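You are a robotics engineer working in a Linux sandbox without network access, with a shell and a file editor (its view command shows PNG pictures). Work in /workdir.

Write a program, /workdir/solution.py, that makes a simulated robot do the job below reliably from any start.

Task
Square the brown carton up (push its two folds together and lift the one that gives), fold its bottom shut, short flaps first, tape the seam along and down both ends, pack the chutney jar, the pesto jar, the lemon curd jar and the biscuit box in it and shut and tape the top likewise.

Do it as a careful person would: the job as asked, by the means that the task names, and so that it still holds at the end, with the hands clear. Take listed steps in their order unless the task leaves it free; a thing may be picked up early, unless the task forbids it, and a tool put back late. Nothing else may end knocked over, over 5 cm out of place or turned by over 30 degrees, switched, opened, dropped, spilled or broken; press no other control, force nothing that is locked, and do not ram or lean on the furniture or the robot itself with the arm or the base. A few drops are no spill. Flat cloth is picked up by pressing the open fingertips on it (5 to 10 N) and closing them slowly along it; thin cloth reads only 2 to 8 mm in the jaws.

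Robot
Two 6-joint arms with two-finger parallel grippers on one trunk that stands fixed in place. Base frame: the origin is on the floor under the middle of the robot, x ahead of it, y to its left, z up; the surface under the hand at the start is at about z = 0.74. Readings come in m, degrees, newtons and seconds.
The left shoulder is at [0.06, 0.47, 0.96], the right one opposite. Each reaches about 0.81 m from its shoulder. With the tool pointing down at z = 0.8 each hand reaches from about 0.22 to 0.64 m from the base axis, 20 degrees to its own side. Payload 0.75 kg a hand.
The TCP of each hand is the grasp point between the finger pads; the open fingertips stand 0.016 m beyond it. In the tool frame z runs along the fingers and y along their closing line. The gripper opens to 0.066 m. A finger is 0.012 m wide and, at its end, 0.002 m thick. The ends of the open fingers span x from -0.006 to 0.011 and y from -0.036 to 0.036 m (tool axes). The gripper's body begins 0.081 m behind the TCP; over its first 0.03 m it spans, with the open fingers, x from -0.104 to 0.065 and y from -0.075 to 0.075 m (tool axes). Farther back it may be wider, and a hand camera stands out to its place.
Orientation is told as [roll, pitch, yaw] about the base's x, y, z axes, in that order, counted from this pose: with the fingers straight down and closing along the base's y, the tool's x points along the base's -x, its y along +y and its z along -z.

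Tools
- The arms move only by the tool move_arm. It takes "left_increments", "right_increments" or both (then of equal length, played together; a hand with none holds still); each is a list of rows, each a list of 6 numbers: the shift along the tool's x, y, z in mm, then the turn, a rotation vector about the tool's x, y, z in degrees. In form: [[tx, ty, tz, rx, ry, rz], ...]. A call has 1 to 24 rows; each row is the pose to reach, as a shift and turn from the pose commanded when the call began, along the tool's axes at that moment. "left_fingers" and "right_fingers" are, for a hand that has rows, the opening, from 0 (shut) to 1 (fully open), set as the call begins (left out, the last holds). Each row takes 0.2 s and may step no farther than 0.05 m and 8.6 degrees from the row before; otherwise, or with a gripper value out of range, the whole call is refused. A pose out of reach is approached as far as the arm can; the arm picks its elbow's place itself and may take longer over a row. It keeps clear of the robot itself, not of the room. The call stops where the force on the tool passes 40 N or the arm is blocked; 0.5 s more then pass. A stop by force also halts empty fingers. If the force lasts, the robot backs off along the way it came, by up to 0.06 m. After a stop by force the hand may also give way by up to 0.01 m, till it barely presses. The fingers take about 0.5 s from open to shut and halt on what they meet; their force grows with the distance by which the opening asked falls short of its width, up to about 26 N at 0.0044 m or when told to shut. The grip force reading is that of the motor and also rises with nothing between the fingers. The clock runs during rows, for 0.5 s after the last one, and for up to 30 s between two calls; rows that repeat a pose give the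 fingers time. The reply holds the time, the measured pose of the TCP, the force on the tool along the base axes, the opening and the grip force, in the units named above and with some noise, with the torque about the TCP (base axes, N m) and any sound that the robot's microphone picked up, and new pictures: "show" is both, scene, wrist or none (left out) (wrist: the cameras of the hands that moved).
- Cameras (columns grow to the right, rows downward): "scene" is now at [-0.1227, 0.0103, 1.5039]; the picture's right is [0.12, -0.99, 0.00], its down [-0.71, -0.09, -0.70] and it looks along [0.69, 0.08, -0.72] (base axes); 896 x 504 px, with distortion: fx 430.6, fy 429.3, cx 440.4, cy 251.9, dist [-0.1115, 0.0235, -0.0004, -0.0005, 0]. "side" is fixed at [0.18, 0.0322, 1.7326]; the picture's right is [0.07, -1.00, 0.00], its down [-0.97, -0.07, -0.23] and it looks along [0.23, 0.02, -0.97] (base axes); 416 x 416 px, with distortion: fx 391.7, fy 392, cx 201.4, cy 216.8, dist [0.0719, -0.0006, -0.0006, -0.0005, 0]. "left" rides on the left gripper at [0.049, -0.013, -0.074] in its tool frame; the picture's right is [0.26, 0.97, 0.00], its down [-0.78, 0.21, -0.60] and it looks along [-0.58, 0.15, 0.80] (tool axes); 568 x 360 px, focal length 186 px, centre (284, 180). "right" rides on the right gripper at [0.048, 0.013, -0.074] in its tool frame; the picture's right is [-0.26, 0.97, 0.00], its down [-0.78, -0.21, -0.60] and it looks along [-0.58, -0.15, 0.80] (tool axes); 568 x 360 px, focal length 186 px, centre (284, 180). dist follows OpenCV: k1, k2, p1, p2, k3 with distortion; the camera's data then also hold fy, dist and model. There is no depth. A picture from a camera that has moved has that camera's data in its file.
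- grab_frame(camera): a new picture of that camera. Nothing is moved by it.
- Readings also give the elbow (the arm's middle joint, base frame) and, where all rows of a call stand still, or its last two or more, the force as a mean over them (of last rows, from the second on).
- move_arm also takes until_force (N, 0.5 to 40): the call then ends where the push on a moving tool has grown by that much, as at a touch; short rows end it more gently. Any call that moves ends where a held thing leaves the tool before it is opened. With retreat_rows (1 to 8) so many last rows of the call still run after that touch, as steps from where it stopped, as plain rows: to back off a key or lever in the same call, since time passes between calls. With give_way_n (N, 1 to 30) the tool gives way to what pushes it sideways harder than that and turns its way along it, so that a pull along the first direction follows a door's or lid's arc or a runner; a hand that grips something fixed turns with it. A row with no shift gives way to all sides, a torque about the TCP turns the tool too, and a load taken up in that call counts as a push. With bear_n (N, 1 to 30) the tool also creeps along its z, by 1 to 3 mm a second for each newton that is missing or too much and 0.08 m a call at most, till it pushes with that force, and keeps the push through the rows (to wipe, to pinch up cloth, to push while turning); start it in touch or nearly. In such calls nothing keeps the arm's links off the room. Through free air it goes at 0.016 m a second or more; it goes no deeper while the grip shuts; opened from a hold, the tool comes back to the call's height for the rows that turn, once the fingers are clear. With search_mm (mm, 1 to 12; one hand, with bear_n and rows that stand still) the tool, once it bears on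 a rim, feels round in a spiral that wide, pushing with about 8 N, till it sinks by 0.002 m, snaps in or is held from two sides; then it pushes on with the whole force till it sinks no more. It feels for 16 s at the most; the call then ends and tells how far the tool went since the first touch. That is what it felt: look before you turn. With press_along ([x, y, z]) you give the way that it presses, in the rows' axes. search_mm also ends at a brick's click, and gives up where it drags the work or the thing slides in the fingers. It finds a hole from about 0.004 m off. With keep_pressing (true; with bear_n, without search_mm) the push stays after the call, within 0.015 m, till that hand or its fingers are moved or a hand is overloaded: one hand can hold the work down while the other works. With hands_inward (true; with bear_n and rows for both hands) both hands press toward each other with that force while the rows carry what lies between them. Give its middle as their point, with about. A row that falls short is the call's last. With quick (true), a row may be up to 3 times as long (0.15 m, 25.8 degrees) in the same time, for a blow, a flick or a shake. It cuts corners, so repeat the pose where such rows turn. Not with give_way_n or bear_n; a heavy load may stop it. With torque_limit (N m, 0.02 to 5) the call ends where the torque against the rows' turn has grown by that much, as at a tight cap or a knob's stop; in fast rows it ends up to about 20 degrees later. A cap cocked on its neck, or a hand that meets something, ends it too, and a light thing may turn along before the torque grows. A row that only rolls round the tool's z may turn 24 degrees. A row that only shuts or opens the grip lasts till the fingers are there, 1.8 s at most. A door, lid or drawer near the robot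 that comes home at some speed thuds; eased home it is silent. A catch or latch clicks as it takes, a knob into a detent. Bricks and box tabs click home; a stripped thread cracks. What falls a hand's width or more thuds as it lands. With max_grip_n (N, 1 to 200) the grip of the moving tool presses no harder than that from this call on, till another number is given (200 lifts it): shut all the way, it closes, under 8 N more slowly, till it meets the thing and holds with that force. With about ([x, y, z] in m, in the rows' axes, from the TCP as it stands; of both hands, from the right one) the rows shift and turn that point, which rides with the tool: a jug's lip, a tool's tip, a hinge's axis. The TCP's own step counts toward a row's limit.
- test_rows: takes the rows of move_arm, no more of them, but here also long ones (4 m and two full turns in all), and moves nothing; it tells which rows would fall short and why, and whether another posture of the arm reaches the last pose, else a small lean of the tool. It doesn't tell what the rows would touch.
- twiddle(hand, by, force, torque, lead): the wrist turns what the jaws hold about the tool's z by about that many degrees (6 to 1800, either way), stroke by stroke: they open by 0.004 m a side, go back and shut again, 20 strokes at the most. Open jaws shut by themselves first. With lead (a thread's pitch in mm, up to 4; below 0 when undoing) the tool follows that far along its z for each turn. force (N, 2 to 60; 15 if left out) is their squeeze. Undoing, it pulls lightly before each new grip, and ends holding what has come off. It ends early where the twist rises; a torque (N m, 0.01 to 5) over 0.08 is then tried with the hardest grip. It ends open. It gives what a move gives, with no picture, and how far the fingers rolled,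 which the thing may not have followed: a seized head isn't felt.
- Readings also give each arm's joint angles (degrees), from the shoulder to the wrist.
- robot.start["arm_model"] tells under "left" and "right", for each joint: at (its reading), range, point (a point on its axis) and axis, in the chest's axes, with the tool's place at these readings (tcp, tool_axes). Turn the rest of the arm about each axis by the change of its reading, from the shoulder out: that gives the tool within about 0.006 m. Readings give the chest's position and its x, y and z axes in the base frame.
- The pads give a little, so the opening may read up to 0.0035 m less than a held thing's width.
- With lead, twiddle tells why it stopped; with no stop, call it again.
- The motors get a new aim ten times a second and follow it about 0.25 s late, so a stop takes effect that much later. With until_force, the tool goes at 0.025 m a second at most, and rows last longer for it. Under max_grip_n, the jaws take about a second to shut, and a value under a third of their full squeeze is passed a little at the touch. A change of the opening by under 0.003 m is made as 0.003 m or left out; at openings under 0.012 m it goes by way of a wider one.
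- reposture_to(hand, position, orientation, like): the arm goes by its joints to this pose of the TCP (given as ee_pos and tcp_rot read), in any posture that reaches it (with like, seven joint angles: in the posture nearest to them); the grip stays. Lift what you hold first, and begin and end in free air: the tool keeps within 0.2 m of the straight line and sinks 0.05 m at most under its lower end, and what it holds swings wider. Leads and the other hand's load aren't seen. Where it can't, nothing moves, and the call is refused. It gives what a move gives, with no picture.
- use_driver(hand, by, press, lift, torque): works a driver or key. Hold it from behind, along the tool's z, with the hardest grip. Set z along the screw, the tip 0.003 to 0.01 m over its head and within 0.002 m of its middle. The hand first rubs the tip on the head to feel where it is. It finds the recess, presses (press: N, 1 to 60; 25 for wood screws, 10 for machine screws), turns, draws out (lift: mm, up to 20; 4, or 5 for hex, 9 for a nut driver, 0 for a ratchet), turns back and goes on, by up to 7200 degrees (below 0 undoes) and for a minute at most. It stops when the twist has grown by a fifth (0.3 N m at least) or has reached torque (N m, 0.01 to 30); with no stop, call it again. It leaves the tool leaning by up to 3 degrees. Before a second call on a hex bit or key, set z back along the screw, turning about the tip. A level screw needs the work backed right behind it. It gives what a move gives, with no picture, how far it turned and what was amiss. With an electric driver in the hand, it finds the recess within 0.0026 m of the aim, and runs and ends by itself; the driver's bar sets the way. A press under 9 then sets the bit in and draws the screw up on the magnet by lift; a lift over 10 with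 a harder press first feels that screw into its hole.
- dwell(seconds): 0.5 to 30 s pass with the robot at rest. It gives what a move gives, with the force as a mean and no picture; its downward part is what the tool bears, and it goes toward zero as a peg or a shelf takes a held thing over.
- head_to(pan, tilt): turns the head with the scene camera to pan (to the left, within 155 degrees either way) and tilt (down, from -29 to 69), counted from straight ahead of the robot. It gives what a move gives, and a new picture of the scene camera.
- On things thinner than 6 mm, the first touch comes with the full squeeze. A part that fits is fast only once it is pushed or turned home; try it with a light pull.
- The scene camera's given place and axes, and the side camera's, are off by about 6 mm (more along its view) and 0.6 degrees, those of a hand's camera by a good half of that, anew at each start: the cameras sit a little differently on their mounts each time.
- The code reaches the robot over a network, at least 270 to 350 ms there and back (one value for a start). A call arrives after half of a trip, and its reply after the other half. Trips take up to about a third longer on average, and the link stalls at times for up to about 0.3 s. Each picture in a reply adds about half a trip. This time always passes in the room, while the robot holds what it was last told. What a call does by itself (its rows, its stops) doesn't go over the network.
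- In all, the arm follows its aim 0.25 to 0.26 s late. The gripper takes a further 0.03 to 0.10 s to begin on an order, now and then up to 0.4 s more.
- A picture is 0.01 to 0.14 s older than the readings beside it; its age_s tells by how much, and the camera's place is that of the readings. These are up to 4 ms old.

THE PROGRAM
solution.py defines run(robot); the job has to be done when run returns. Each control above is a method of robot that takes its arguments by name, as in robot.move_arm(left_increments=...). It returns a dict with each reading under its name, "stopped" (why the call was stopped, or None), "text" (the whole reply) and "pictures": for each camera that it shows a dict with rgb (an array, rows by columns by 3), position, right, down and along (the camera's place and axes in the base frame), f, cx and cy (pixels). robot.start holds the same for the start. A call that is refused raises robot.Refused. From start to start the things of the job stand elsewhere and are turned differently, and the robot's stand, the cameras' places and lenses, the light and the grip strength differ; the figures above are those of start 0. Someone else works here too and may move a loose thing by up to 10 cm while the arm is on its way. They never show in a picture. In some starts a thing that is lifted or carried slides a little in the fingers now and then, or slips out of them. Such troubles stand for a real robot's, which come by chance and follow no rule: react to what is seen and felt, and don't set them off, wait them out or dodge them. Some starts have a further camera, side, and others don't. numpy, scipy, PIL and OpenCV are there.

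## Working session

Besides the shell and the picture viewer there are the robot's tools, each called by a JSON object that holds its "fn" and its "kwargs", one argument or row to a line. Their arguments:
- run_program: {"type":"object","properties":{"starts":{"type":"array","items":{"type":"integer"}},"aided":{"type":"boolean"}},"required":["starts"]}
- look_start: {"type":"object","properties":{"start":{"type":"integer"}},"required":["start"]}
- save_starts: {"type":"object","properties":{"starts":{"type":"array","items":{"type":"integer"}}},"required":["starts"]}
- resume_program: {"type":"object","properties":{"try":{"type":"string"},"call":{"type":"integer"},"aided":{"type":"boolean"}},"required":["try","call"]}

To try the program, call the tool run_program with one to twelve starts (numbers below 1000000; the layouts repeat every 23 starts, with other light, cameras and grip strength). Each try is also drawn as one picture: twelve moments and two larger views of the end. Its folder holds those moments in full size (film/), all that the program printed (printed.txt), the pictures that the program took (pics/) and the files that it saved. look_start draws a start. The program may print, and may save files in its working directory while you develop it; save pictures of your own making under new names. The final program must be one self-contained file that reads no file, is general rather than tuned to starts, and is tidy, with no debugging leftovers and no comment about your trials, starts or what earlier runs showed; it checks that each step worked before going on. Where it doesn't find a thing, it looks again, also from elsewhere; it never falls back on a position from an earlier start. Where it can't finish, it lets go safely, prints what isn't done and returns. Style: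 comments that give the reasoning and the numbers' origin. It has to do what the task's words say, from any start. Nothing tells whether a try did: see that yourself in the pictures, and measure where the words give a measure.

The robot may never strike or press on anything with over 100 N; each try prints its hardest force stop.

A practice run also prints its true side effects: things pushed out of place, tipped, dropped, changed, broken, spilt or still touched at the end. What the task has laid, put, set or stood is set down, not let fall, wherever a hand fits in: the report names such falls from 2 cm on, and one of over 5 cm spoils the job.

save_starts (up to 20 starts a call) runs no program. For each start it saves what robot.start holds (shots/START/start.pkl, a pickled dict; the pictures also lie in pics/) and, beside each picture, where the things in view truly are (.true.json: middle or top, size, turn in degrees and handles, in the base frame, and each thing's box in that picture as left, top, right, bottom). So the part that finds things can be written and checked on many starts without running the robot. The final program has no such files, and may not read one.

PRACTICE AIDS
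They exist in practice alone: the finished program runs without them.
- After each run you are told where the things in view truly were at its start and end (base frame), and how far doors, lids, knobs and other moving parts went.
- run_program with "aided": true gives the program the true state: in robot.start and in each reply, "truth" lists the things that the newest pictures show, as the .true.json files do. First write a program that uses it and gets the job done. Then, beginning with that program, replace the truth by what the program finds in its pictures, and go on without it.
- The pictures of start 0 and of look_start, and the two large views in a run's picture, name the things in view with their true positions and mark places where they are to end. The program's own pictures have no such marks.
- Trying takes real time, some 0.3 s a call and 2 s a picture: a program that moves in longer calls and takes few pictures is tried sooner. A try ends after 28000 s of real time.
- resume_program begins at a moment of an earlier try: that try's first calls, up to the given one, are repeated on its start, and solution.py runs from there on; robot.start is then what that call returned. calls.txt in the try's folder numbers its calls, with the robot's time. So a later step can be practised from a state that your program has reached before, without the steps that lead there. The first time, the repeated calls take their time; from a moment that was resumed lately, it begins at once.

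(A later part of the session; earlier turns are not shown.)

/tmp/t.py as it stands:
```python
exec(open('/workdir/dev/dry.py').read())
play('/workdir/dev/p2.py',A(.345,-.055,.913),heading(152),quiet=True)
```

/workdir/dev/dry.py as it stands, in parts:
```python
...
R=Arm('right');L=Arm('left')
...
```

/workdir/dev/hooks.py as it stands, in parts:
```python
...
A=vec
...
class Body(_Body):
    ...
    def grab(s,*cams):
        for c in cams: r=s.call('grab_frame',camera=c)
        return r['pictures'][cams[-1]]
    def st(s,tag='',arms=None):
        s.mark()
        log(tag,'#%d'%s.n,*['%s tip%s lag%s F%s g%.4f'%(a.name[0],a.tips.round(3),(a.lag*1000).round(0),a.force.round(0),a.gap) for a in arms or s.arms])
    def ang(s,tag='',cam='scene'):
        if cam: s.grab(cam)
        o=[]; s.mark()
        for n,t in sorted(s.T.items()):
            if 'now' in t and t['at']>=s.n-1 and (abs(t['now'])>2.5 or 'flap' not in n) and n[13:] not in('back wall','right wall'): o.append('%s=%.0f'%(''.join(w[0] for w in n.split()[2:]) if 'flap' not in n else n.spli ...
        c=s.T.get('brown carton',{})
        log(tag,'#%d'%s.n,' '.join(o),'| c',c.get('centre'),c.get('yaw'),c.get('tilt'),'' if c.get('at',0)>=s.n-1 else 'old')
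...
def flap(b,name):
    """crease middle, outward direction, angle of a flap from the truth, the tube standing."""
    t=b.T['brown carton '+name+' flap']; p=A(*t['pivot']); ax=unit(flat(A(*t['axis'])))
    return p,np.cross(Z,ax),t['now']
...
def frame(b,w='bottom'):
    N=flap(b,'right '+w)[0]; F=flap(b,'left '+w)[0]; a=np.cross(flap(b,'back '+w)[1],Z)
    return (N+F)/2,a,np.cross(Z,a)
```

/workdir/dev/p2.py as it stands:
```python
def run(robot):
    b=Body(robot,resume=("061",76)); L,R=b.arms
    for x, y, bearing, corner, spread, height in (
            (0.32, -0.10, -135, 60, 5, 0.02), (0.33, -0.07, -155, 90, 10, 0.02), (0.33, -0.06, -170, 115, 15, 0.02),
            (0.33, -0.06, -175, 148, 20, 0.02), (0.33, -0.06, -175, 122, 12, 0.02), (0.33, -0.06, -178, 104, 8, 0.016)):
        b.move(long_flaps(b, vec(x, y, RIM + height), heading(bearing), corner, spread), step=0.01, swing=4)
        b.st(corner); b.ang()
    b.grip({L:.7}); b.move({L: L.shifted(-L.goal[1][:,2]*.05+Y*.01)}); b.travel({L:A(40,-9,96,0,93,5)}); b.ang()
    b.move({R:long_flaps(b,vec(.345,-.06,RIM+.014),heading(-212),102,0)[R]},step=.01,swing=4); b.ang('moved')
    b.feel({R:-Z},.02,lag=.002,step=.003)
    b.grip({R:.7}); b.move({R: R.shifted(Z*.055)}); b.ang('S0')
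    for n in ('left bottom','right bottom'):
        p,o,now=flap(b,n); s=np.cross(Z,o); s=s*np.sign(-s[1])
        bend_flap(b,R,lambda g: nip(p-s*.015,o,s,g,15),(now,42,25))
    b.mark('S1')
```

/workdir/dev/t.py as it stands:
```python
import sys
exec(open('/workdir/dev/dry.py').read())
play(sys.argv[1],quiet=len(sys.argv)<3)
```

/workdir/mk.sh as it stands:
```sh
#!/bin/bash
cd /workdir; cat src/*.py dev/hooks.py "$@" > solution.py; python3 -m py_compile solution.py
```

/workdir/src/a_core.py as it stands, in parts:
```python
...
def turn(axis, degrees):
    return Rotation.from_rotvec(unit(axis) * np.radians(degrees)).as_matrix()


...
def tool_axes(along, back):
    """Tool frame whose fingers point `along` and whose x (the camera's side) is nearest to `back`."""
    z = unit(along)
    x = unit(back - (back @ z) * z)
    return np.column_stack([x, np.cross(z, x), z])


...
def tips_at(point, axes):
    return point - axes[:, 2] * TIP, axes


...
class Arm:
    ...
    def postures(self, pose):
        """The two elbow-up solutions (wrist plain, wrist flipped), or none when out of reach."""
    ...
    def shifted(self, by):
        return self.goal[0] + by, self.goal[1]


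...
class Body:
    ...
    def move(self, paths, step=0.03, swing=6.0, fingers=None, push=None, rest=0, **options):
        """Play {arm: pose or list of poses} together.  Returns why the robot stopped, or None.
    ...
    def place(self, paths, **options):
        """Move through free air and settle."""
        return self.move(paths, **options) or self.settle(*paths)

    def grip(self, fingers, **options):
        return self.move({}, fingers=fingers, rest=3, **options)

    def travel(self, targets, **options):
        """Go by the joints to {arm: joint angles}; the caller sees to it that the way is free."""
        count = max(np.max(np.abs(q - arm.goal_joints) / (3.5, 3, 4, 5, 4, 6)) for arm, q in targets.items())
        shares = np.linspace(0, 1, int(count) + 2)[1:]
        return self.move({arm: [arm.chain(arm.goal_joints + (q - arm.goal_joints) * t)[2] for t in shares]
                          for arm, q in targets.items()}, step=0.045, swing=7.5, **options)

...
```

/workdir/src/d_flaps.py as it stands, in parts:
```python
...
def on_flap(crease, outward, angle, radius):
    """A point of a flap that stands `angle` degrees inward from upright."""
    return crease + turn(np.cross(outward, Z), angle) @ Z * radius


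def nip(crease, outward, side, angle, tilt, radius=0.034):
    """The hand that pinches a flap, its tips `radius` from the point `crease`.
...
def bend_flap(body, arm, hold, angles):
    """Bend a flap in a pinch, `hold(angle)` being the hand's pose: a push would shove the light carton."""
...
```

{"fn": "resume_program", "kwargs": {
  "try": "064_start0",
  "call": 140,
  "aided": true
}}

```text
start 0: the program ran to its end; ended at 206 s after 14 calls; force stops 0; side effects: none; picture: runs/065_start0/film.png
truly, at the start (base frame, m): brown carton middle [0.358, 0.006, 0.742], turned -72.0 degrees; chutney jar middle [0.684, 0.192, 0.778], turned 73.0 degrees; brown carton inside top [0.316, -0.008, 0.818], turned -72.0 degrees; pesto jar middle [0.605, 0.204, 0.778], turned 82.0 degrees; lemon curd jar middle [0.526, 0.217, 0.778], turned 91.0 degrees; biscuit box middle [0.447, 0.229, 0.774], turned 81.0 degrees; brown carton back bottom flap middle [0.319, -0.164, 0.751], turned to 0.0 degrees (shut 90.0, open 0.0); brown carton back wall middle [0.404, -0.137, 0.751], turned to 178.0 degrees (shut 90.0, open 0.0); brown carton front bottom flap middle [0.274, -0.021, 0.742], turned to 0.0 degrees (shut 90.0, open 0.0); brown carton left bottom flap middle [0.27, 0.004, 0.748], turned to 0.0 degrees (shut 90.0, open 0.0); brown carton left wall middle [0.351, 0.03, 0.748], turned to 2.0 degrees (shut 90.0, open 0.0); brown carton back top flap middle [0.488, -0.11, 0.751], turned to 0.0 degrees (shut 90.0, open 0.0); brown carton front top flap middle [0.443, 0.033, 0.742], turned to 0.0 degrees (shut 90.0, open 0.0); brown carton left top flap middle [0.432, 0.055, 0.748], turned to 0.0 degrees (shut 90.0, open 0.0); pantry tray middle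 [0.558, 0.212, 0.746], turned 81.0 degrees
truly, at the end (base frame, m): brown carton middle [0.385, 0.024, 0.866], turned 156.0 degrees; chutney jar middle [0.684, 0.192, 0.778], turned 73.0 degrees; brown carton inside top [0.354, -0.046, 0.911], turned 156.0 degrees; pesto jar middle [0.605, 0.204, 0.778], turned 82.0 degrees; lemon curd jar middle [0.526, 0.217, 0.778], turned 91.0 degrees; biscuit box middle [0.447, 0.229, 0.774], turned 81.0 degrees; brown carton front bottom flap middle [0.385, 0.024, 0.955], turned to -1.5 degrees (shut 90.0, open 0.0); brown carton back bottom flap middle [0.316, -0.115, 0.955], turned to -1.5 degrees (shut 90.0, open 0.0); brown carton right bottom flap middle [0.291, -0.02, 0.92], turned to 79.2 degrees (shut 90.0, open 0.0); brown carton left bottom flap middle [0.411, -0.071, 0.925], turned to 72.0 degrees (shut 90.0, open 0.0); brown carton right wall middle [0.258, -0.003, 0.866], turned to 87.4 degrees (shut 90.0, open 0.0); brown carton back wall middle [0.316, -0.114, 0.866], turned to 92.6 degrees (shut 90.0, open 0.0); brown carton left wall middle [0.443, -0.087, 0.866], turned to 87.4 degrees (shut 90.0, open 0.0); brown carton right top flap middle [0.258, -0.004, 0.782], turned to 1.3 degrees (shut 90.0, open 0.0); brown carton left top flap middle [0.444, -0.087, 0.782], turned to -1.1 degrees (shut 90.0, open 0.0); brown carton front top flap middle [0.385, 0.023, 0.778], turned to 1.4 degrees (shut 90.0, open 0.0)
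truly, parts that move: brown carton back bottom flap turns from 90 (shut) to 0 (open) degrees: 0 at the start, -2.8 to 0 on the way, -1.5 at the end; brown carton back wall turns from 90 (shut) to 0 (open) degrees: 178 at the start, 92.4 to 178 on the way, 92.6 at the end; brown carton front bottom flap turns from 90 (shut) to 0 (open) degrees: 0 at the start, -3.8 to 0 on the way, -1.5 at the end; brown carton left bottom flap turns from 90 (shut) to 0 (open) degrees: 0 at the start, 0 to 129.2 on the way, 72 at the end; brown carton left wall turns from 90 (shut) to 0 (open) degrees: 2 at the start, 2 to 87.6 on the way, 87.4 at the end; brown carton back top flap turns from 90 (shut) to 0 (open) degrees: 0 at the start, -0.2 to 0.1 on the way, -0.2 at the end; brown carton front top flap turns from 90 (shut) to 0 (open) degrees: 0 at the start, 0 to 2.5 on the way, 1.4 at the end; brown carton left top flap turns from 90 (shut) to 0 (open) degrees: 0 at the start, -1.1 to 0 on the way, -1.1 at the end
```

```bash
cd /workdir && ./L && python3 dev/mont.py last scene 1.0 4 280,100,700,450 -7:
```

```text
/workdir/runs/065_start0/ 04:14
100 #141 l tip[ 0.303 -0.028  0.914] lag[-1.  2. -5.] F[-2.  7.  2.] g0.0000 r tip[ 0.361 -0.05   0.91 ] lag[ 5. -3. -4.] F[4. 8. 3.] g0.0657
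 #142 leB=94 lw=87 riB=100 | c [0.384, 0.023, 0.866] 157.0 90 
112 #143 l tip[ 0.299 -0.027  0.91 ] lag[-3.  4. -9.] F[-1.  6.  6.] g0.0000 r tip[ 0.364 -0.05   0.898] lag[ 9. -5.  0.] F[-5. -2.  3.] g0.0655
 #144 leB=107 lw=87 riB=105 | c [0.384, 0.023, 0.866] 157.0 90 
124 #145 l tip[ 0.294 -0.024  0.899] lag[-3.  3. -6.] F[-1.  7.  2.] g0.0000 r tip[ 0.367 -0.051  0.892] lag[12. -7. -0.] F[-4.  0.  4.] g0.0655
 #146 leB=114 lw=87 riB=122 | c [0.384, 0.023, 0.866] 157.0 90 
136 #147 l tip[ 0.291 -0.022  0.892] lag[-5.  3. -6.] F[-0.  6.  2.] g0.0000 r tip[ 0.372 -0.053  0.884] lag[12. -8.  0.] F[-4.  1.  4.] g0.0655
 #148 leB=122 lw=87 riB=134 | c [0.384, 0.024, 0.866] 157.0 90 
146 #149 l tip[ 0.289 -0.018  0.885] lag[-7.  1. -4.] F[  5. -11.   5.] g0.0000 r tip[ 0.376 -0.054  0.88 ] lag[14. -9.  0.] F[-6. -2.  3.] g0.0653
 #150 frB=-4 leB=129 lw=88 riB=144 | c [0.385, 0.024, 0.866] 156.0 90 
146 #151 l tip[ 0.292 -0.023  0.931] lag[1. 1. 2.] F[ 2. -9. -1.] g0.0000 r tip[ 0.368 -0.053  0.933] lag[-0. -1. -1.] F[ 0. -0. -5.] g0.0659
 #152 leB=72 lw=87 riB=79 | c [0.385, 0.024, 0.866] 156.0 90 
free #154 leB=72 lw=87 riB=79 | c [0.385, 0.024, 0.866] 156.0 90 
/workdir/runs/065_start0 7 (1680, 700)
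```

View /workdir/v/m.png

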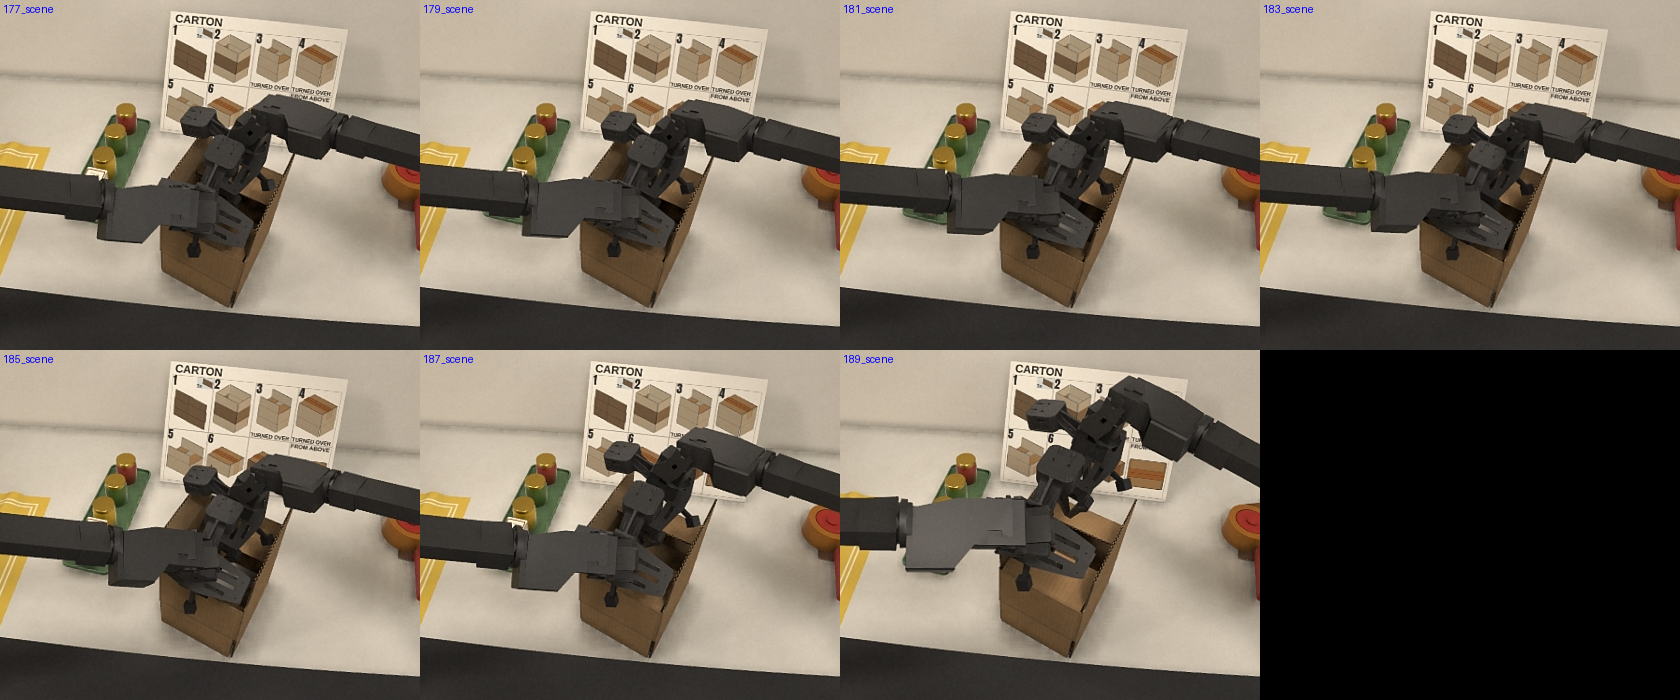

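```bash
cd /workdir
cat > dev/q2.py <<'E'
def endon(crease,outward,end,angle,tilt,radius=.045,inset=.03,flip=1):
    f=turn(np.cross(outward,Z),angle)@Z
    ax=tool_axes(-f*np.cos(np.radians(tilt))-end*np.sin(np.radians(tilt)),-f*flip)
    return tips_at(crease+end*(.1-inset)+f*radius,ax)
def run(robot):
    b=Body(robot,resume=("065",154)); L,R=b.arms
    b.travel({R:A(40,-9,96,0,93,5)})
    for n,fl in(('back',-1),('front',-1)):
        p,o,now=flap(b,n+' bottom'); a=frame(b)[1]
        P=lambda g,**k: endon(p,o,a,g,60,flip=fl,**k)
        pt,ax=P(now)
        b.travel({L:L.postures((pt-ax[:,2]*.075,ax))[0]},fingers={L:.8})
        b.place({L:(pt,ax)},step=.015); b.grip({L:0}); b.st('pinch'); b.ang()
        for g in (10,20,35,50,62,72):
            b.move({L:P(g)},step=.01,swing=4); b.st(g); b.ang()
            if np.linalg.norm(L.lag)>.02 or L.gap>.01: break
        b.move({L:P(g*.6)},step=.01,swing=4)
        b.grip({L:.6}); b.ang('open'); b.move({L:L.shifted(-L.goal[1][:,2]*.07)}); b.ang('free')
E
python3 dev/t.py dev/q2.py v && ./mk.sh dev/q2.py
```

```text
r    40    -9    96     0    93     5 [ 0.299 -0.27   1.066] room 33 q5 85 step 3 rad 0.31 low 1.020 
l    95    24    86   -65    65   -82 [ 0.192 -0.061  0.999] room 46 q5 64 step 6 rad 0.44 low 0.960 
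l    88    31    82   -68    57   -82 [ 0.252 -0.086  0.962] room 39 q5 57 step 2 rad 0.46 low 0.922 
l    86    27    90   -73    49   -68 [ 0.255 -0.078  0.961] room 41 q5 49 step 5 rad 0.46 low 0.922 
l    84    23    97   -80    42   -52 [ 0.259 -0.071  0.959] room 45 q5 42 step 6 rad 0.43 low 0.922 
l    82    21   106   -99    36   -22 [ 0.263 -0.062  0.954] room 47 q5 36 step 8 rad 0.40 low 0.921 
l    79    20   113  -123    36    14 [ 0.266 -0.054  0.946] room 50 q5 35 step 9 rad 0.38 low 0.918 
l    78    22   117  -139    42    39 [ 0.269 -0.049  0.938] room 36 q5 37 step 9 rad 0.36 low 0.896 
l    77    25   119  -148    49    56 [ 0.27  -0.046  0.931] room 27 q5 44 step 6 rad 0.36 low 0.875 
l    80    20   110  -112    35    -2 [ 0.265 -0.057  0.95 ] room 30 q5 35 step 9 rad 0.36 low 0.882 
l    87     9   121  -106    39    -5 [ 0.219 -0.01   0.975] room 54 q5 36 step 4 rad 0.34 low 0.929 
l    84    -1   122   -75    50   -72 [0.263 0.081 0.999] room 56 q5 40 step 6 rad 0.31 low 0.946 
l    75     9   117   -84    42   -66 [0.322 0.054 0.962] room 57 q5 42 step 2 rad 0.32 low 0.922 
l    78    13   111   -79    50   -79 [0.318 0.046 0.961] room 57 q5 44 step 5 rad 0.36 low 0.922 
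l    80    17   107   -77    57   -89 [0.315 0.039 0.959] room 53 q5 52 step 3 rad 0.38 low 0.922 
l    83    24   100   -76    66  -101 [0.311 0.029 0.954] room 46 q5 59 step 3 rad 0.40 low 0.921 
l    85    31    95   -78    75  -112 [0.307 0.021 0.946] room 39 q5 68 step 3 rad 0.43 low 0.918 
l    86    36    91   -80    81  -120 [0.305 0.017 0.938] room 34 q5 77 step 3 rad 0.45 low 0.896 
l    86    40    88   -83    85  -126 [0.304 0.014 0.931] room 30 q5 82 step 2 rad 0.47 low 0.875 
l    84    28    97   -77    71  -107 [0.309 0.025 0.95 ] room 31 q5 71 step 2 rad 0.44 low 0.882 
l    92    24    97   -72    79  -108 [0.243 0.028 0.975] room 44 q5 73 step 3 rad 0.43 low 0.929 
```

{"fn": "resume_program", "kwargs": {
  "try": "065_start0",
  "call": 154,
  "aided": true
}}

```text
start 0: the program ran to its end; ended at 258 s after 38 calls; force stops 0; side effects: none; picture: runs/066_start0/film.png
truly, at the start (base frame, m): brown carton middle [0.358, 0.006, 0.742], turned -72.0 degrees; chutney jar middle [0.684, 0.192, 0.778], turned 73.0 degrees; brown carton inside top [0.316, -0.008, 0.818], turned -72.0 degrees; pesto jar middle [0.605, 0.204, 0.778], turned 82.0 degrees; lemon curd jar middle [0.526, 0.217, 0.778], turned 91.0 degrees; biscuit box middle [0.447, 0.229, 0.774], turned 81.0 degrees; brown carton back bottom flap middle [0.319, -0.164, 0.751], turned to 0.0 degrees (shut 90.0, open 0.0); brown carton back wall middle [0.404, -0.137, 0.751], turned to 178.0 degrees (shut 90.0, open 0.0); brown carton front bottom flap middle [0.274, -0.021, 0.742], turned to 0.0 degrees (shut 90.0, open 0.0); brown carton left bottom flap middle [0.27, 0.004, 0.748], turned to 0.0 degrees (shut 90.0, open 0.0); brown carton left wall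 middle [0.351, 0.03, 0.748], turned to 2.0 degrees (shut 90.0, open 0.0); brown carton back top flap middle [0.488, -0.11, 0.751], turned to 0.0 degrees (shut 90.0, open 0.0); brown carton front top flap middle [0.443, 0.033, 0.742], turned to 0.0 degrees (shut 90.0, open 0.0); brown carton left top flap middle [0.432, 0.055, 0.748], turned to 0.0 degrees (shut 90.0, open 0.0); pantry tray middle [0.558, 0.212, 0.746], turned 81.0 degrees
truly, at the end (base frame, m): brown carton middle [0.409, 0.027, 0.866], turned 159.0 degrees; chutney jar middle [0.684, 0.192, 0.778], turned 73.0 degrees; brown carton inside top [0.381, -0.045, 0.911], turned 159.0 degrees; pesto jar middle [0.605, 0.204, 0.778], turned 82.0 degrees; lemon curd jar middle [0.526, 0.217, 0.778], turned 91.0 degrees; biscuit box middle [0.447, 0.229, 0.774], turned 81.0 degrees; brown carton right bottom flap middle [0.318, -0.022, 0.92], turned to 79.8 degrees (shut 90.0, open 0.0); brown carton front bottom flap middle [0.409, 0.027, 0.955], turned to -0.0 degrees (shut 90.0, open 0.0); brown carton right wall middle [0.283, -0.008, 0.866], turned to 87.4 degrees (shut 90.0, open 0.0); brown carton back bottom flap middle [0.348, -0.114, 0.955], turned to 0.2 degrees (shut 90.0, open 0.0); brown carton right top flap middle [0.284, -0.008, 0.781], turned to 1.3 degrees (shut 90.0, open 0.0); brown carton left bottom flap middle [0.44, -0.065, 0.925], turned to 72.0 degrees (shut 90.0, open 0.0); brown carton back wall middle [0.348, -0.114, 0.866], turned to 92.6 degrees (shut 90.0, open 0.0); brown carton front top flap middle [0.408, 0.026, 0.778], turned to 1.2 degrees (shut 90.0, open 0.0); brown carton left wall middle [0.474, -0.08, 0.866], turned to 87.4 degrees (shut 90.0, open 0.0); brown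 carton back top flap middle [0.349, -0.111, 0.778], turned to 5.1 degrees (shut 90.0, open 0.0)
truly, parts that move: brown carton back bottom flap turns from 90 (shut) to 0 (open) degrees: 0 at the start, -2.9 to 12.1 on the way, 0.2 at the end; brown carton back wall turns from 90 (shut) to 0 (open) degrees: 178 at the start, 89.4 to 178 on the way, 92.6 at the end; brown carton front bottom flap turns from 90 (shut) to 0 (open) degrees: 0 at the start, -3.8 to 12.4 on the way, -0 at the end; brown carton left bottom flap turns from 90 (shut) to 0 (open) degrees: 0 at the start, 0 to 129.2 on the way, 72 at the end; brown carton left wall turns from 90 (shut) to 0 (open) degrees: 2 at the start, 2 to 90.6 on the way, 87.4 at the end; brown carton back top flap turns from 90 (shut) to 0 (open) degrees: 0 at the start, -0.2 to 17 on the way, 5.1 at the end; brown carton front top flap turns from 90 (shut) to 0 (open) degrees: 0 at the start, 0 to 8.9 on the way, 1.2 at the end; brown carton left top flap turns from 90 (shut) to 0 (open) degrees: 0 at the start, -1.1 to 0 on the way, -1.1 at the end
```

```bash
cd /workdir && ./L && python3 dev/mont.py last scene 1.0 4 280,100,700,450 -12:
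```

```text
/workdir/runs/066_start0/ 04:17
pinch #160 l tip[ 0.251 -0.088  0.963] lag[ 1.  1. -1.] F[0. 4. 0.] g0.0025 r tip[ 0.297 -0.272  1.065] lag[1. 2. 1.] F[4. 3. 1.] g0.0659
 #161 baB=-3 leB=72 lw=87 riB=79 | c [0.391, 0.027, 0.868] 155.0 91 
10 #162 l tip[ 0.254 -0.079  0.963] lag[ 2.  1. -2.] F[  1. -12.  -1.] g0.0025 r tip[ 0.297 -0.272  1.065] lag[1. 2. 1.] F[3. 2. 1.] g0.0659
 #163 baB=5 leB=72 lw=88 riB=79 | c [0.389, 0.029, 0.867] 154.0 90 
20 #164 l tip[ 0.257 -0.072  0.965] lag[ 2.  1. -5.] F[  1. -10.   1.] g0.0027 r tip[ 0.297 -0.272  1.065] lag[1. 2. 1.] F[3. 2. 0.] g0.0659
 #165 baB=11 leB=72 lw=89 riB=80 | c [0.388, 0.032, 0.868] 154.0 89 
35 #166 l tip[ 0.256 -0.066  0.965] lag[  6.   4. -11.] F[-3. -6.  5.] g0.0067 r tip[ 0.297 -0.272  1.065] lag[1. 3. 0.] F[ 2.  2. -0.] g0.0659
 #167 baB=12 frT=3 leB=72 lw=89 riB=80 | c [0.397, 0.024, 0.866] 148.0 89 
50 #168 l tip[ 0.26  -0.059  0.964] lag[  6.   5. -17.] F[-2. -3. 10.] g0.0132 r tip[ 0.297 -0.273  1.065] lag[1. 3. 0.] F[ 2.  1. -0.] g0.0659
 #169 baB=12 frT=9 leB=73 lw=89 riB=80 | c [0.409, 0.016, 0.866] 141.0 89 
open #172 leB=72 lw=88 riB=79 | c [0.413, 0.025, 0.866] 145.0 90 
free #174 leB=72 lw=88 riB=79 | c [0.413, 0.025, 0.866] 145.0 90 
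pinch #178 l tip[0.357 0.065 0.962] lag[-0.  1. -0.] F[-3.  3.  1.] g0.0025 r tip[ 0.297 -0.273  1.066] lag[ 2.  3. -0.] F[2. 2. 0.] g0.0659
 #179 leB=72 lw=87 riB=79 | c [0.417, 0.029, 0.867] 143.0 90 
10 #180 l tip[0.351 0.057 0.963] lag[-0.  2. -2.] F[-2.  6.  2.] g0.0025 r tip[ 0.297 -0.273  1.066] lag[ 2.  3. -0.] F[ 2.  2. -0.] g0.0659
 #181 frB=9 leB=72 lw=90 riB=79 | c [0.416, 0.029, 0.868] 143.0 90 
20 #182 l tip[0.348 0.051 0.965] lag[-1.  2. -5.] F[-1.  6.  6.] g0.0040 r tip[ 0.297 -0.273  1.066] lag[ 2.  4. -0.] F[0. 1. 0.] g0.0659
 #183 baT=3 frB=11 leB=72 lw=91 riB=79 | c [0.414, 0.024, 0.871] 143.0 92 
35 #184 l tip[0.339 0.038 0.964] lag[  2.   6. -10.] F[-2.  8.  9.] g0.0084 r tip[ 0.297 -0.273  1.066] lag[ 2.  4. -0.] F[1. 2. 0.] g0.0659
 #185 baT=8 frB=12 leB=73 lw=91 riB=79 | c [0.408, 0.021, 0.869] 153.0 91 
50 #186 l tip[0.333 0.028 0.962] lag[  3.   8. -16.] F[-1.  6. 12.] g0.0149 r tip[ 0.297 -0.274  1.066] lag[ 2.  4. -0.] F[ 1.  2. -0.] g0.0659
 #187 baT=17 frB=12 leB=73 lw=91 riB=80 | c [0.4, 0.016, 0.866] 157.0 91 
open #190 baT=5 leB=72 lw=87 riB=80 | c [0.409, 0.027, 0.866] 159.0 90 
free #192 baT=5 leB=72 lw=87 riB=80 | c [0.409, 0.027, 0.866] 159.0 90 
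/workdir/runs/066_start0 12 (1680, 1050)
```

View /workdir/v/m.png

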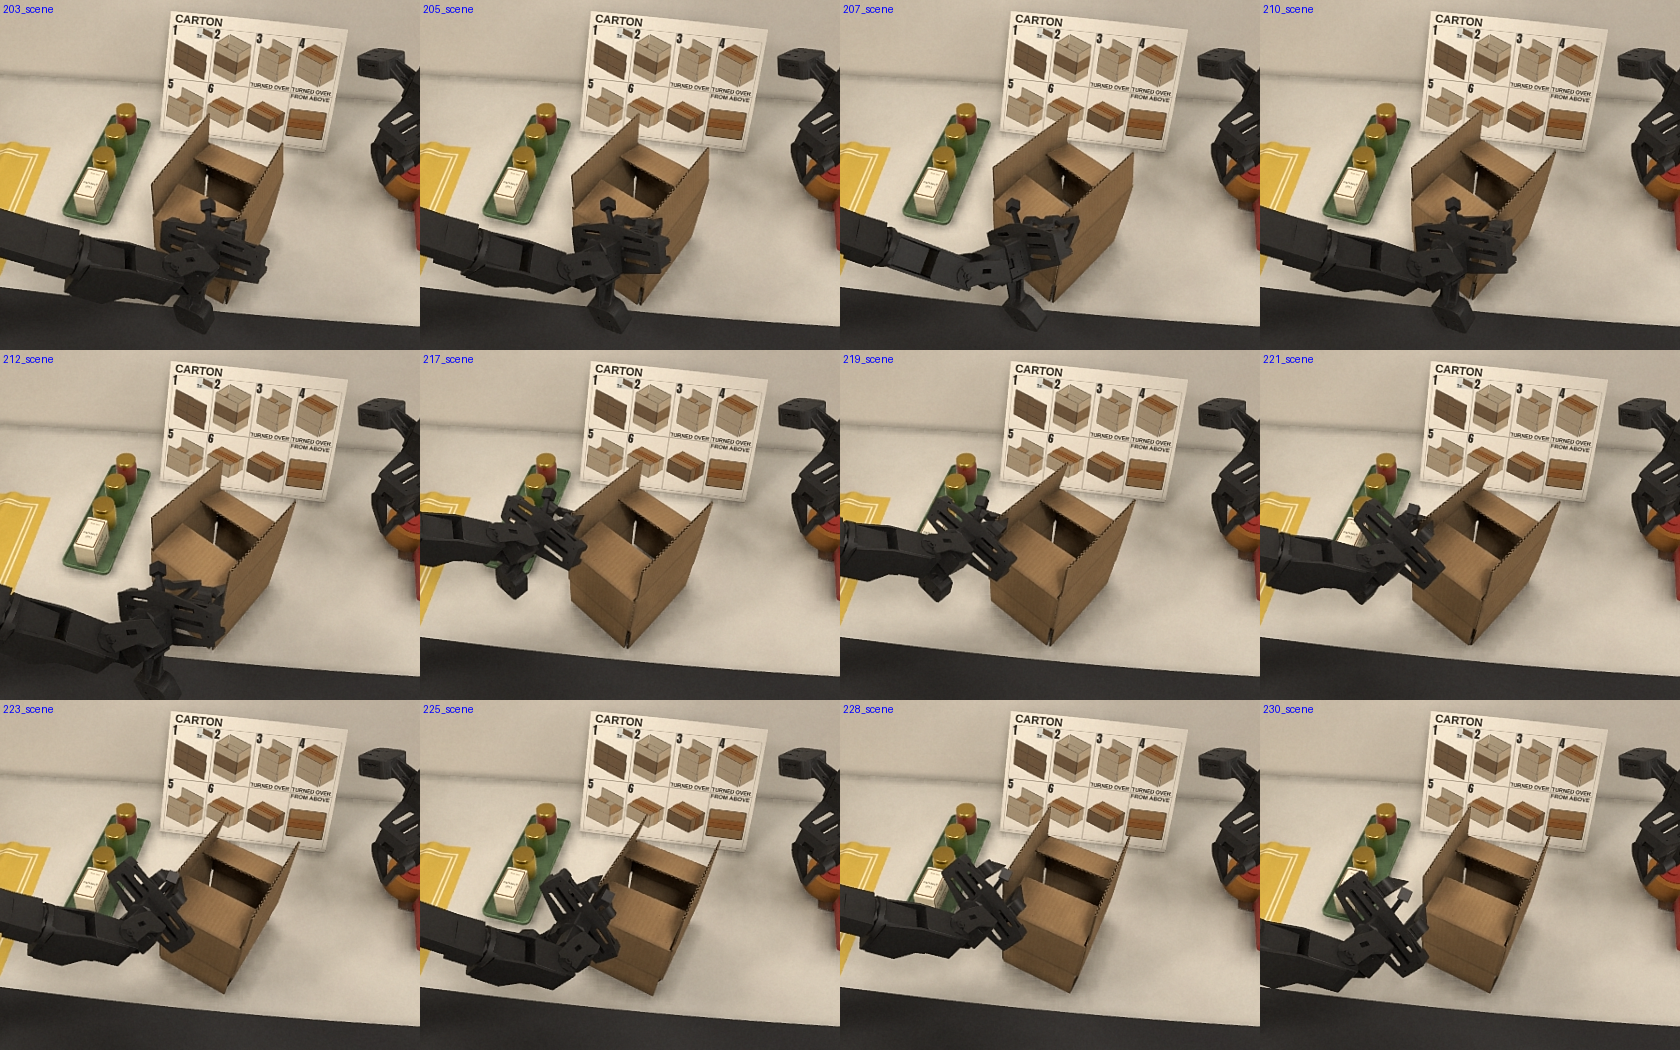

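```bash
cd /workdir
cat > dev/q2.py <<'E'
def run(robot):
    b=Body(robot,resume=("065",154)); L,R=b.arms
    M,a,s=frame(b); Lc=M-s*.0767+Z*.004; Rc=M+s*.0767+Z*.004
    down=turn(a,-10)@turn(Z,-4)@tool_axes(-Z,s)
    def left(g,r=.064,l=60): return tips_at(on_flap(Lc,-s,g,r)+turn(np.cross(-s,Z),g)@-s*.006,tool_axes(s*np.sin(np.radians(l))-Z*np.cos(np.radians(l)),Z))
    b.move({L:L.shifted(Z*.03+Y*.1)})
    b.travel({L:L.postures((left(-20)[0]+Z*.04-s*.01,left(0)[1]))[0]})
    b.place({R:tips_at(M+s*.028+Z*.035,down),L:left(-15)}); b.grab('right')
    b.move({R:tips_at(M+s*.028-Z*.004,down)},step=.01); b.st('straddle'); b.ang(); b.grab('right')
    for g in (0,10,20,30,40,50,60):
        b.move({L:left(g)},step=.01); b.st(g); b.ang()
E
python3 dev/t.py dev/q2.py v && ./mk.sh dev/q2.py
```

```text
l    75    -3   101   -32    61    63 [0.266 0.09  1.043] room 58 q5 61 step 6 rad 0.34 low 1.021 
l    30    27    78    62    78    80 [0.397 0.059 1.015] room 43 q5 62 step 5 rad 0.35 low 0.965 
r    54    20    82     2    68    -8 [ 0.339 -0.071  0.948] room 47 q5 68 step 8 rad 0.45 low 0.948 
l    32    30    81    64    73    75 [0.391 0.045 0.977] room 40 q5 73 step 2 rad 0.48 low 0.938 
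r    54    22    87     2    62    -8 [ 0.339 -0.071  0.909] room 48 q5 62 step 2 rad 0.45 low 0.909 
l    34    30    80    64    72    77 [0.384 0.03  0.981] room 40 q5 72 step 1 rad 0.48 low 0.940 
l    35    30    79    64    71    78 [0.38  0.02  0.981] room 40 q5 71 step 1 rad 0.48 low 0.941 
l    36    31    79    64    70    78 [0.375 0.01  0.979] room 39 q5 70 step 1 rad 0.49 low 0.940 
l    38    31    78    64    69    79 [0.371 0.    0.975] room 39 q5 69 step 1 rad 0.49 low 0.936 
l    39    32    78    65    68    79 [ 0.367 -0.008  0.97 ] room 38 q5 68 step 1 rad 0.49 low 0.930 
l    40    33    78    65    67    78 [ 0.363 -0.016  0.963] room 37 q5 67 step 1 rad 0.49 low 0.923 
l    41    34    78    66    66    78 [ 0.36  -0.023  0.954] room 36 q5 66 step 1 rad 0.50 low 0.915 
```

{"fn": "resume_program", "kwargs": {
  "try": "066_start0",
  "call": 154,
  "aided": true
}}

```text
start 0: the program ran to its end; ended at 231 s after 22 calls; force stops 0; side effects: carton back bottom is still touched; carton right bottom is still touched; carton front bottom is still touched; carton left bottom is still touched; picture: runs/067_start0/film.png
truly, at the start (base frame, m): brown carton middle [0.358, 0.006, 0.742], turned -72.0 degrees; chutney jar middle [0.684, 0.192, 0.778], turned 73.0 degrees; brown carton inside top [0.316, -0.008, 0.818], turned -72.0 degrees; pesto jar middle [0.605, 0.204, 0.778], turned 82.0 degrees; lemon curd jar middle [0.526, 0.217, 0.778], turned 91.0 degrees; biscuit box middle [0.447, 0.229, 0.774], turned 81.0 degrees; brown carton back bottom flap middle [0.319, -0.164, 0.751], turned to 0.0 degrees (shut 90.0, open 0.0); brown carton back wall middle [0.404, -0.137, 0.751], turned to 178.0 degrees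 (shut 90.0, open 0.0); brown carton front bottom flap middle [0.274, -0.021, 0.742], turned to 0.0 degrees (shut 90.0, open 0.0); brown carton left bottom flap middle [0.27, 0.004, 0.748], turned to 0.0 degrees (shut 90.0, open 0.0); brown carton left wall middle [0.351, 0.03, 0.748], turned to 2.0 degrees (shut 90.0, open 0.0); brown carton back top flap middle [0.488, -0.11, 0.751], turned to 0.0 degrees (shut 90.0, open 0.0); brown carton front top flap middle [0.443, 0.033, 0.742], turned to 0.0 degrees (shut 90.0, open 0.0); brown carton left top flap middle [0.432, 0.055, 0.748], turned to 0.0 degrees (shut 90.0, open 0.0); pantry tray middle [0.558, 0.212, 0.746], turned 81.0 degrees
truly, at the end (base frame, m): brown carton middle [0.396, -0.016, 0.866], turned 143.0 degrees; chutney jar middle [0.684, 0.192, 0.778], turned 73.0 degrees; brown carton inside top [0.35, -0.078, 0.911], turned 143.0 degrees; pesto jar middle [0.605, 0.204, 0.778], turned 82.0 degrees; lemon curd jar middle [0.526, 0.217, 0.778], turned 91.0 degrees; biscuit box middle [0.447, 0.229, 0.774], turned 81.0 degrees; brown carton front bottom flap middle [0.391, -0.022, 0.955], turned to 11.3 degrees (shut 90.0, open 0.0); brown carton right bottom flap middle [0.297, -0.039, 0.906], turned to 100.2 degrees (shut 90.0, open 0.0); brown carton back bottom flap middle [0.306, -0.131, 0.954], turned to 12.6 degrees (shut 90.0, open 0.0); brown carton left bottom flap middle [0.4, -0.115, 0.919], turned to 82.0 degrees (shut 90.0, open 0.0); brown carton back wall middle [0.301, -0.137, 0.866], turned to 91.3 degrees (shut 90.0, open 0.0); brown carton right wall middle [0.267, -0.016, 0.866], turned to 88.7 degrees (shut 90.0, open 0.0); brown carton left wall middle [0.43, -0.138, 0.866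], turned to 88.7 degrees (shut 90.0, open 0.0); brown carton back top flap middle [0.302, -0.136, 0.778], turned to 3.1 degrees (shut 90.0, open 0.0); brown carton right top flap middle [0.268, -0.016, 0.782], turned to 1.3 degrees (shut 90.0, open 0.0); brown carton front top flap middle [0.395, -0.017, 0.778], turned to 1.0 degrees (shut 90.0, open 0.0)
truly, parts that move: brown carton back bottom flap turns from 90 (shut) to 0 (open) degrees: 0 at the start, -1.5 to 12.7 on the way, 12.6 at the end; brown carton back wall turns from 90 (shut) to 0 (open) degrees: 178 at the start, 91.2 to 178 on the way, 91.3 at the end; brown carton front bottom flap turns from 90 (shut) to 0 (open) degrees: 0 at the start, -1.5 to 13.6 on the way, 11.3 at the end; brown carton left bottom flap turns from 90 (shut) to 0 (open) degrees: 0 at the start, 0 to 97.1 on the way, 82 at the end; brown carton left wall turns from 90 (shut) to 0 (open) degrees: 2 at the start, 2 to 88.8 on the way, 88.7 at the end; brown carton back top flap turns from 90 (shut) to 0 (open) degrees: 0 at the start, 0 to 4.9 on the way, 3.1 at the end; brown carton front top flap turns from 90 (shut) to 0 (open) degrees: 0 at the start, 0 to 1.6 on the way, 1 at the end; brown carton left top flap turns from 90 (shut) to 0 (open) degrees: 0 at the start, -1.1 to 0 on the way, -1.1 at the end
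```

```bash
cd /workdir && ./L && python3 dev/mont.py last scene 1.0 4 280,100,700,450 -8:
```

```text
/workdir/runs/067_start0/ 04:20
straddle #160 l tip[0.389 0.045 0.975] lag[2. 0. 2.] F[-1.  1. -0.] g0.0000 r tip[ 0.338 -0.069  0.911] lag[ 1. -2. -2.] F[ 1. -1.  5.] g0.0659
 #161 leB=94 lw=87 riB=96 | c [0.385, 0.024, 0.866] 156.0 90 
0 #163 l tip[0.384 0.03  0.982] lag[ 1.  0. -1.] F[-8.  5.  1.] g0.0000 r tip[ 0.338 -0.069  0.91 ] lag[ 1. -2. -1.] F[-0.  1.  4.] g0.0659
 #164 leB=94 lw=87 riB=96 | c [0.385, 0.024, 0.866] 156.0 90 
10 #165 l tip[0.384 0.025 0.981] lag[-4. -5.  0.] F[-7.  7.  0.] g0.0000 r tip[ 0.338 -0.069  0.909] lag[ 1. -2. -0.] F[-1. -0.  4.] g0.0659
 #166 frB=3 leB=95 lw=87 riB=97 | c [0.385, 0.024, 0.867] 156.0 90 
20 #167 l tip[0.384 0.016 0.979] lag[-8. -6. -0.] F[-5.  7.  1.] g0.0000 r tip[ 0.338 -0.069  0.909] lag[ 1. -1.  0.] F[ 1. -0.  5.] g0.0659
 #168 frB=7 leB=96 lw=87 riB=98 | c [0.384, 0.022, 0.869] 156.0 91 
30 #169 l tip[0.384 0.009 0.976] lag[-13.  -9.  -1.] F[-5.  8.  2.] g0.0000 r tip[ 0.338 -0.07   0.908] lag[ 1. -1.  1.] F[ 0. -0.  5.] g0.0659
 #170 frB=10 leB=96 lw=87 riB=99 | c [0.383, 0.02, 0.871] 156.0 92 
40 #171 l tip[0.384 0.003 0.97 ] lag[-16. -12.  -1.] F[-4.  9.  1.] g0.0000 r tip[ 0.338 -0.07   0.908] lag[ 1. -1.  1.] F[-0. -0.  5.] g0.0659
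 #172 baB=5 baT=3 frB=12 leB=97 lw=87 riB=100 | c [0.382, 0.017, 0.872] 156.0 92 
50 #173 l tip[ 0.384 -0.003  0.965] lag[-20. -13.  -2.] F[-4. 11.  2.] g0.0000 r tip[ 0.338 -0.07   0.908] lag[ 1. -1.  1.] F[-1. -3.  5.] g0.0659
 #174 baB=8 baT=5 frB=14 leB=97 lw=87 riB=100 | c [0.383, 0.01, 0.871] 154.0 92 
60 #175 l tip[ 0.38  -0.012  0.958] lag[-19. -11.  -3.] F[0. 7. 3.] g0.0000 r tip[ 0.338 -0.07   0.907] lag[ 1. -0.  2.] F[-1. -2.  4.] g0.0657
 #176 baB=13 baT=3 frB=11 leB=82 lw=89 riB=100 | c [0.396, -0.016, 0.866] 143.0 90 
/workdir/runs/067_start0 8 (1680, 700)
```

View /workdir/v/m.png

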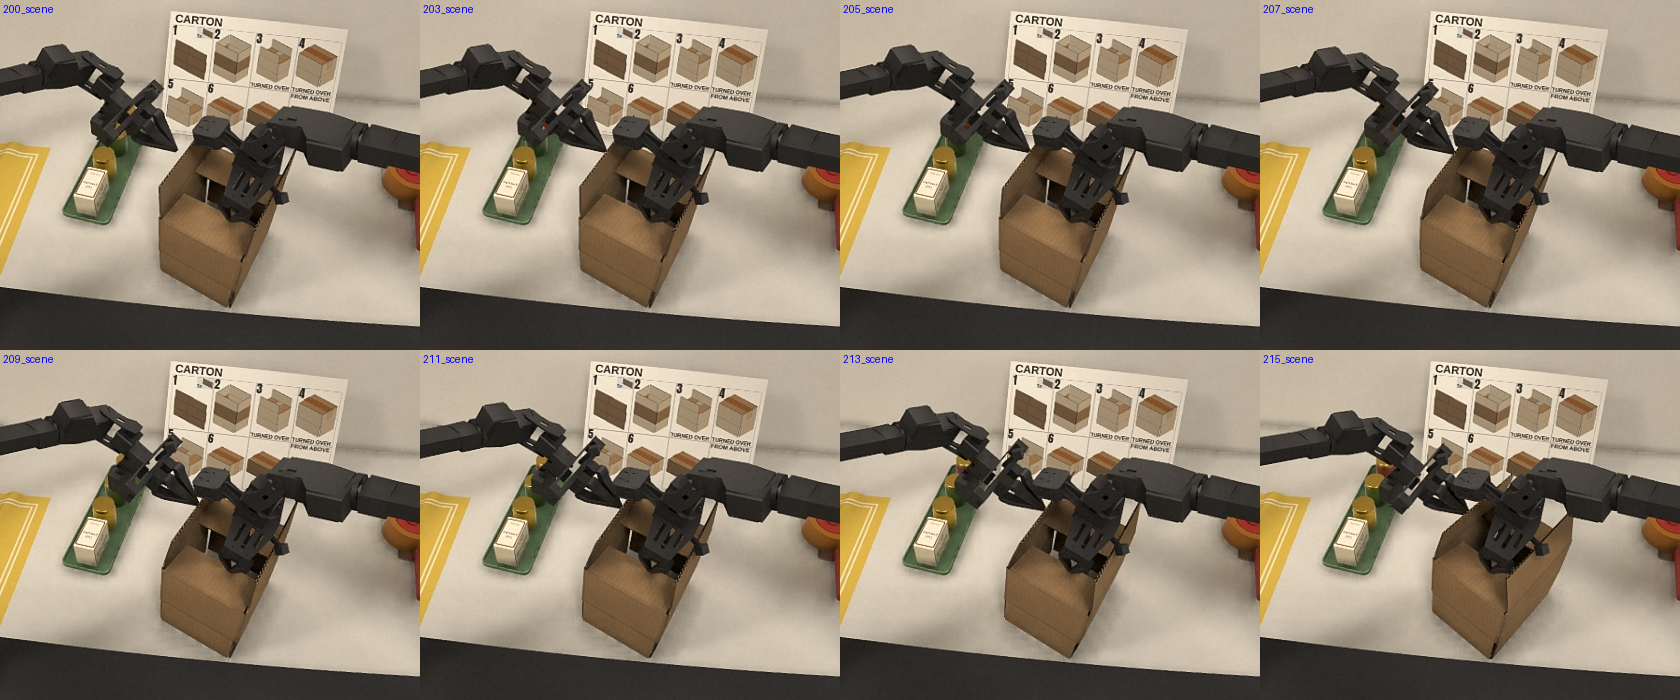

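```bash
cd /workdir
cat > dev/q2.py <<'E'
def run(robot):
    b=Body(robot,resume=("065",154)); L,R=b.arms
    M,a,s=frame(b); Lc=M-s*.0767+Z*.004
    b.travel({R:A(40,10,80,0,90,-5)})
    H=lambda g: nip(Lc+a*.02,-s,a,g,5)
    b.travel({L:L.postures((H(0)[0]+Z*.06,H(0)[1]))[0]})
    bend_flap(b,L,H,(-1,-50,10))
    M,a,s=frame(b); Lc=M-s*.0767+Z*.004; Rc=M+s*.0767+Z*.004
    down=turn(a,-4)@turn(Z,-4)@tool_axes(-Z,s)
    def left(g,r=.062,l=60): return tips_at(on_flap(Lc,-s,g,r)+turn(np.cross(-s,Z),g)@-s*.006,tool_axes(s*np.sin(np.radians(l))-Z*np.cos(np.radians(l)),Z))
    b.move({L:L.shifted(Z*.01+Y*.1)},fingers={L:0})
    b.travel({L:L.postures((left(-25)[0]+Z*.04-s*.01,left(0)[1]))[0]})
    b.move({R:tips_at(M+s*.022+Z*.1,down)})
    b.place({R:tips_at(M+s*.022+Z*.035,down),L:left(-25)}); b.grab('right')
    b.move({R:tips_at(M+s*.022-Z*.003,down)},step=.01); b.st('straddle'); b.ang(); b.grab('right')
    for g in (0,15,30,45,60):
        b.move({L:left(g)},step=.01,push={L:turn(np.cross(-s,Z),g)@s*3}); b.st(g); b.ang()
    b.move({R:R.shifted(Z*.1+s*.02)}); b.ang('off')
    for g in (75,90,97):
        b.move({L:left(g,l=45)},step=.01,push={L:turn(np.cross(-s,Z),g)@s*4}); b.st(g); b.ang()
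E
python3 dev/t.py dev/q2.py && ./mk.sh dev/q2.py
```

```text
l    55    20    70   -11    91    30 [0.353 0.121 1.014] room 25 q5 91 step 16 rad 0.46 low 1.001 <<<<
```

{"fn": "resume_program", "kwargs": {
  "try": "067_start0",
  "call": 154,
  "aided": true
}}

```text
start 0: the program ran to its end; ended at 262 s after 41 calls; force stops 0; side effects: none; picture: runs/068_start0/film.png
truly, at the start (base frame, m): brown carton middle [0.358, 0.006, 0.742], turned -72.0 degrees; chutney jar middle [0.684, 0.192, 0.778], turned 73.0 degrees; brown carton inside top [0.316, -0.008, 0.818], turned -72.0 degrees; pesto jar middle [0.605, 0.204, 0.778], turned 82.0 degrees; lemon curd jar middle [0.526, 0.217, 0.778], turned 91.0 degrees; biscuit box middle [0.447, 0.229, 0.774], turned 81.0 degrees; brown carton back bottom flap middle [0.319, -0.164, 0.751], turned to 0.0 degrees (shut 90.0, open 0.0); brown carton back wall middle [0.404, -0.137, 0.751], turned to 178.0 degrees (shut 90.0, open 0.0); brown carton front bottom flap middle [0.274, -0.021, 0.742], turned to 0.0 degrees (shut 90.0, open 0.0); brown carton left bottom flap middle [0.27, 0.004, 0.748], turned to 0.0 degrees (shut 90.0, open 0.0); brown carton left wall middle [0.351, 0.03, 0.748], turned to 2.0 degrees (shut 90.0, open 0.0); brown carton back top flap middle [0.488, -0.11, 0.751], turned to 0.0 degrees (shut 90.0, open 0.0); brown carton front top flap middle [0.443, 0.033, 0.742], turned to 0.0 degrees (shut 90.0, open 0.0); brown carton left top flap middle [0.432, 0.055, 0.748], turned to 0.0 degrees (shut 90.0, open 0.0); pantry tray middle [0.558, 0.212, 0.746], turned 81.0 degrees
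truly, at the end (base frame, m): brown carton middle [0.358, -0.032, 0.866], turned 150.0 degrees; chutney jar middle [0.684, 0.192, 0.778], turned 73.0 degrees; brown carton inside top [0.319, -0.098, 0.911], turned 150.0 degrees; pesto jar middle [0.605, 0.204, 0.778], turned 82.0 degrees; lemon curd jar middle [0.526, 0.217, 0.778], turned 91.0 degrees; biscuit box middle [0.447, 0.229, 0.774], turned 81.0 degrees; brown carton front bottom flap middle [0.357, -0.033, 0.955], turned to 1.7 degrees (shut 90.0, open 0.0); brown carton right bottom flap middle [0.26, -0.065, 0.92], turned to 79.0 degrees (shut 90.0, open 0.0); brown carton left bottom flap middle [0.372, -0.128, 0.917], turned to 83.8 degrees (shut 90.0, open 0.0); brown carton back bottom flap middle [0.275, -0.162, 0.955], turned to -0.8 degrees (shut 90.0, open 0.0); brown carton front top flap middle [0.358, -0.032, 0.778], turned to 0.3 degrees (shut 90.0, open 0.0); brown carton right wall middle [0.229, -0.045, 0.866], turned to 87.5 degrees (shut 90.0, open 0.0); brown carton left wall middle [0.404, -0.148, 0.866], turned to 87.5 degrees (shut 90.0, open 0.0); brown carton back wall middle [0.275, -0.161, 0.866], turned to 92.5 degrees (shut 90.0, open 0.0); brown carton right top flap middle [0.229, -0.046, 0.782], turned to 1.3 degrees (shut 90.0, open 0.0); brown carton left top flap middle [0.405, -0.149, 0.782], turned to -1.1 degrees (shut 90.0, open 0.0)
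truly, parts that move: brown carton back bottom flap turns from 90 (shut) to 0 (open) degrees: 0 at the start, -1.5 to 9.3 on the way, -0.8 at the end; brown carton back wall turns from 90 (shut) to 0 (open) degrees: 178 at the start, 90.8 to 178 on the way, 92.5 at the end; brown carton front bottom flap turns from 90 (shut) to 0 (open) degrees: 0 at the start, -3 to 14 on the way, 1.7 at the end; brown carton left bottom flap turns from 90 (shut) to 0 (open) degrees: 0 at the start, 0 to 94.6 on the way, 83.8 at the end; brown carton left wall turns from 90 (shut) to 0 (open) degrees: 2 at the start, 2 to 89.2 on the way, 87.5 at the end; brown carton back top flap turns from 90 (shut) to 0 (open) degrees: 0 at the start, 0 to 6.9 on the way, 2.9 at the end; brown carton front top flap turns from 90 (shut) to 0 (open) degrees: 0 at the start, 0 to 1.4 on the way, 0.3 at the end; brown carton left top flap turns from 90 (shut) to 0 (open) degrees: 0 at the start, -1.1 to 0 on the way, -1.1 at the end
```

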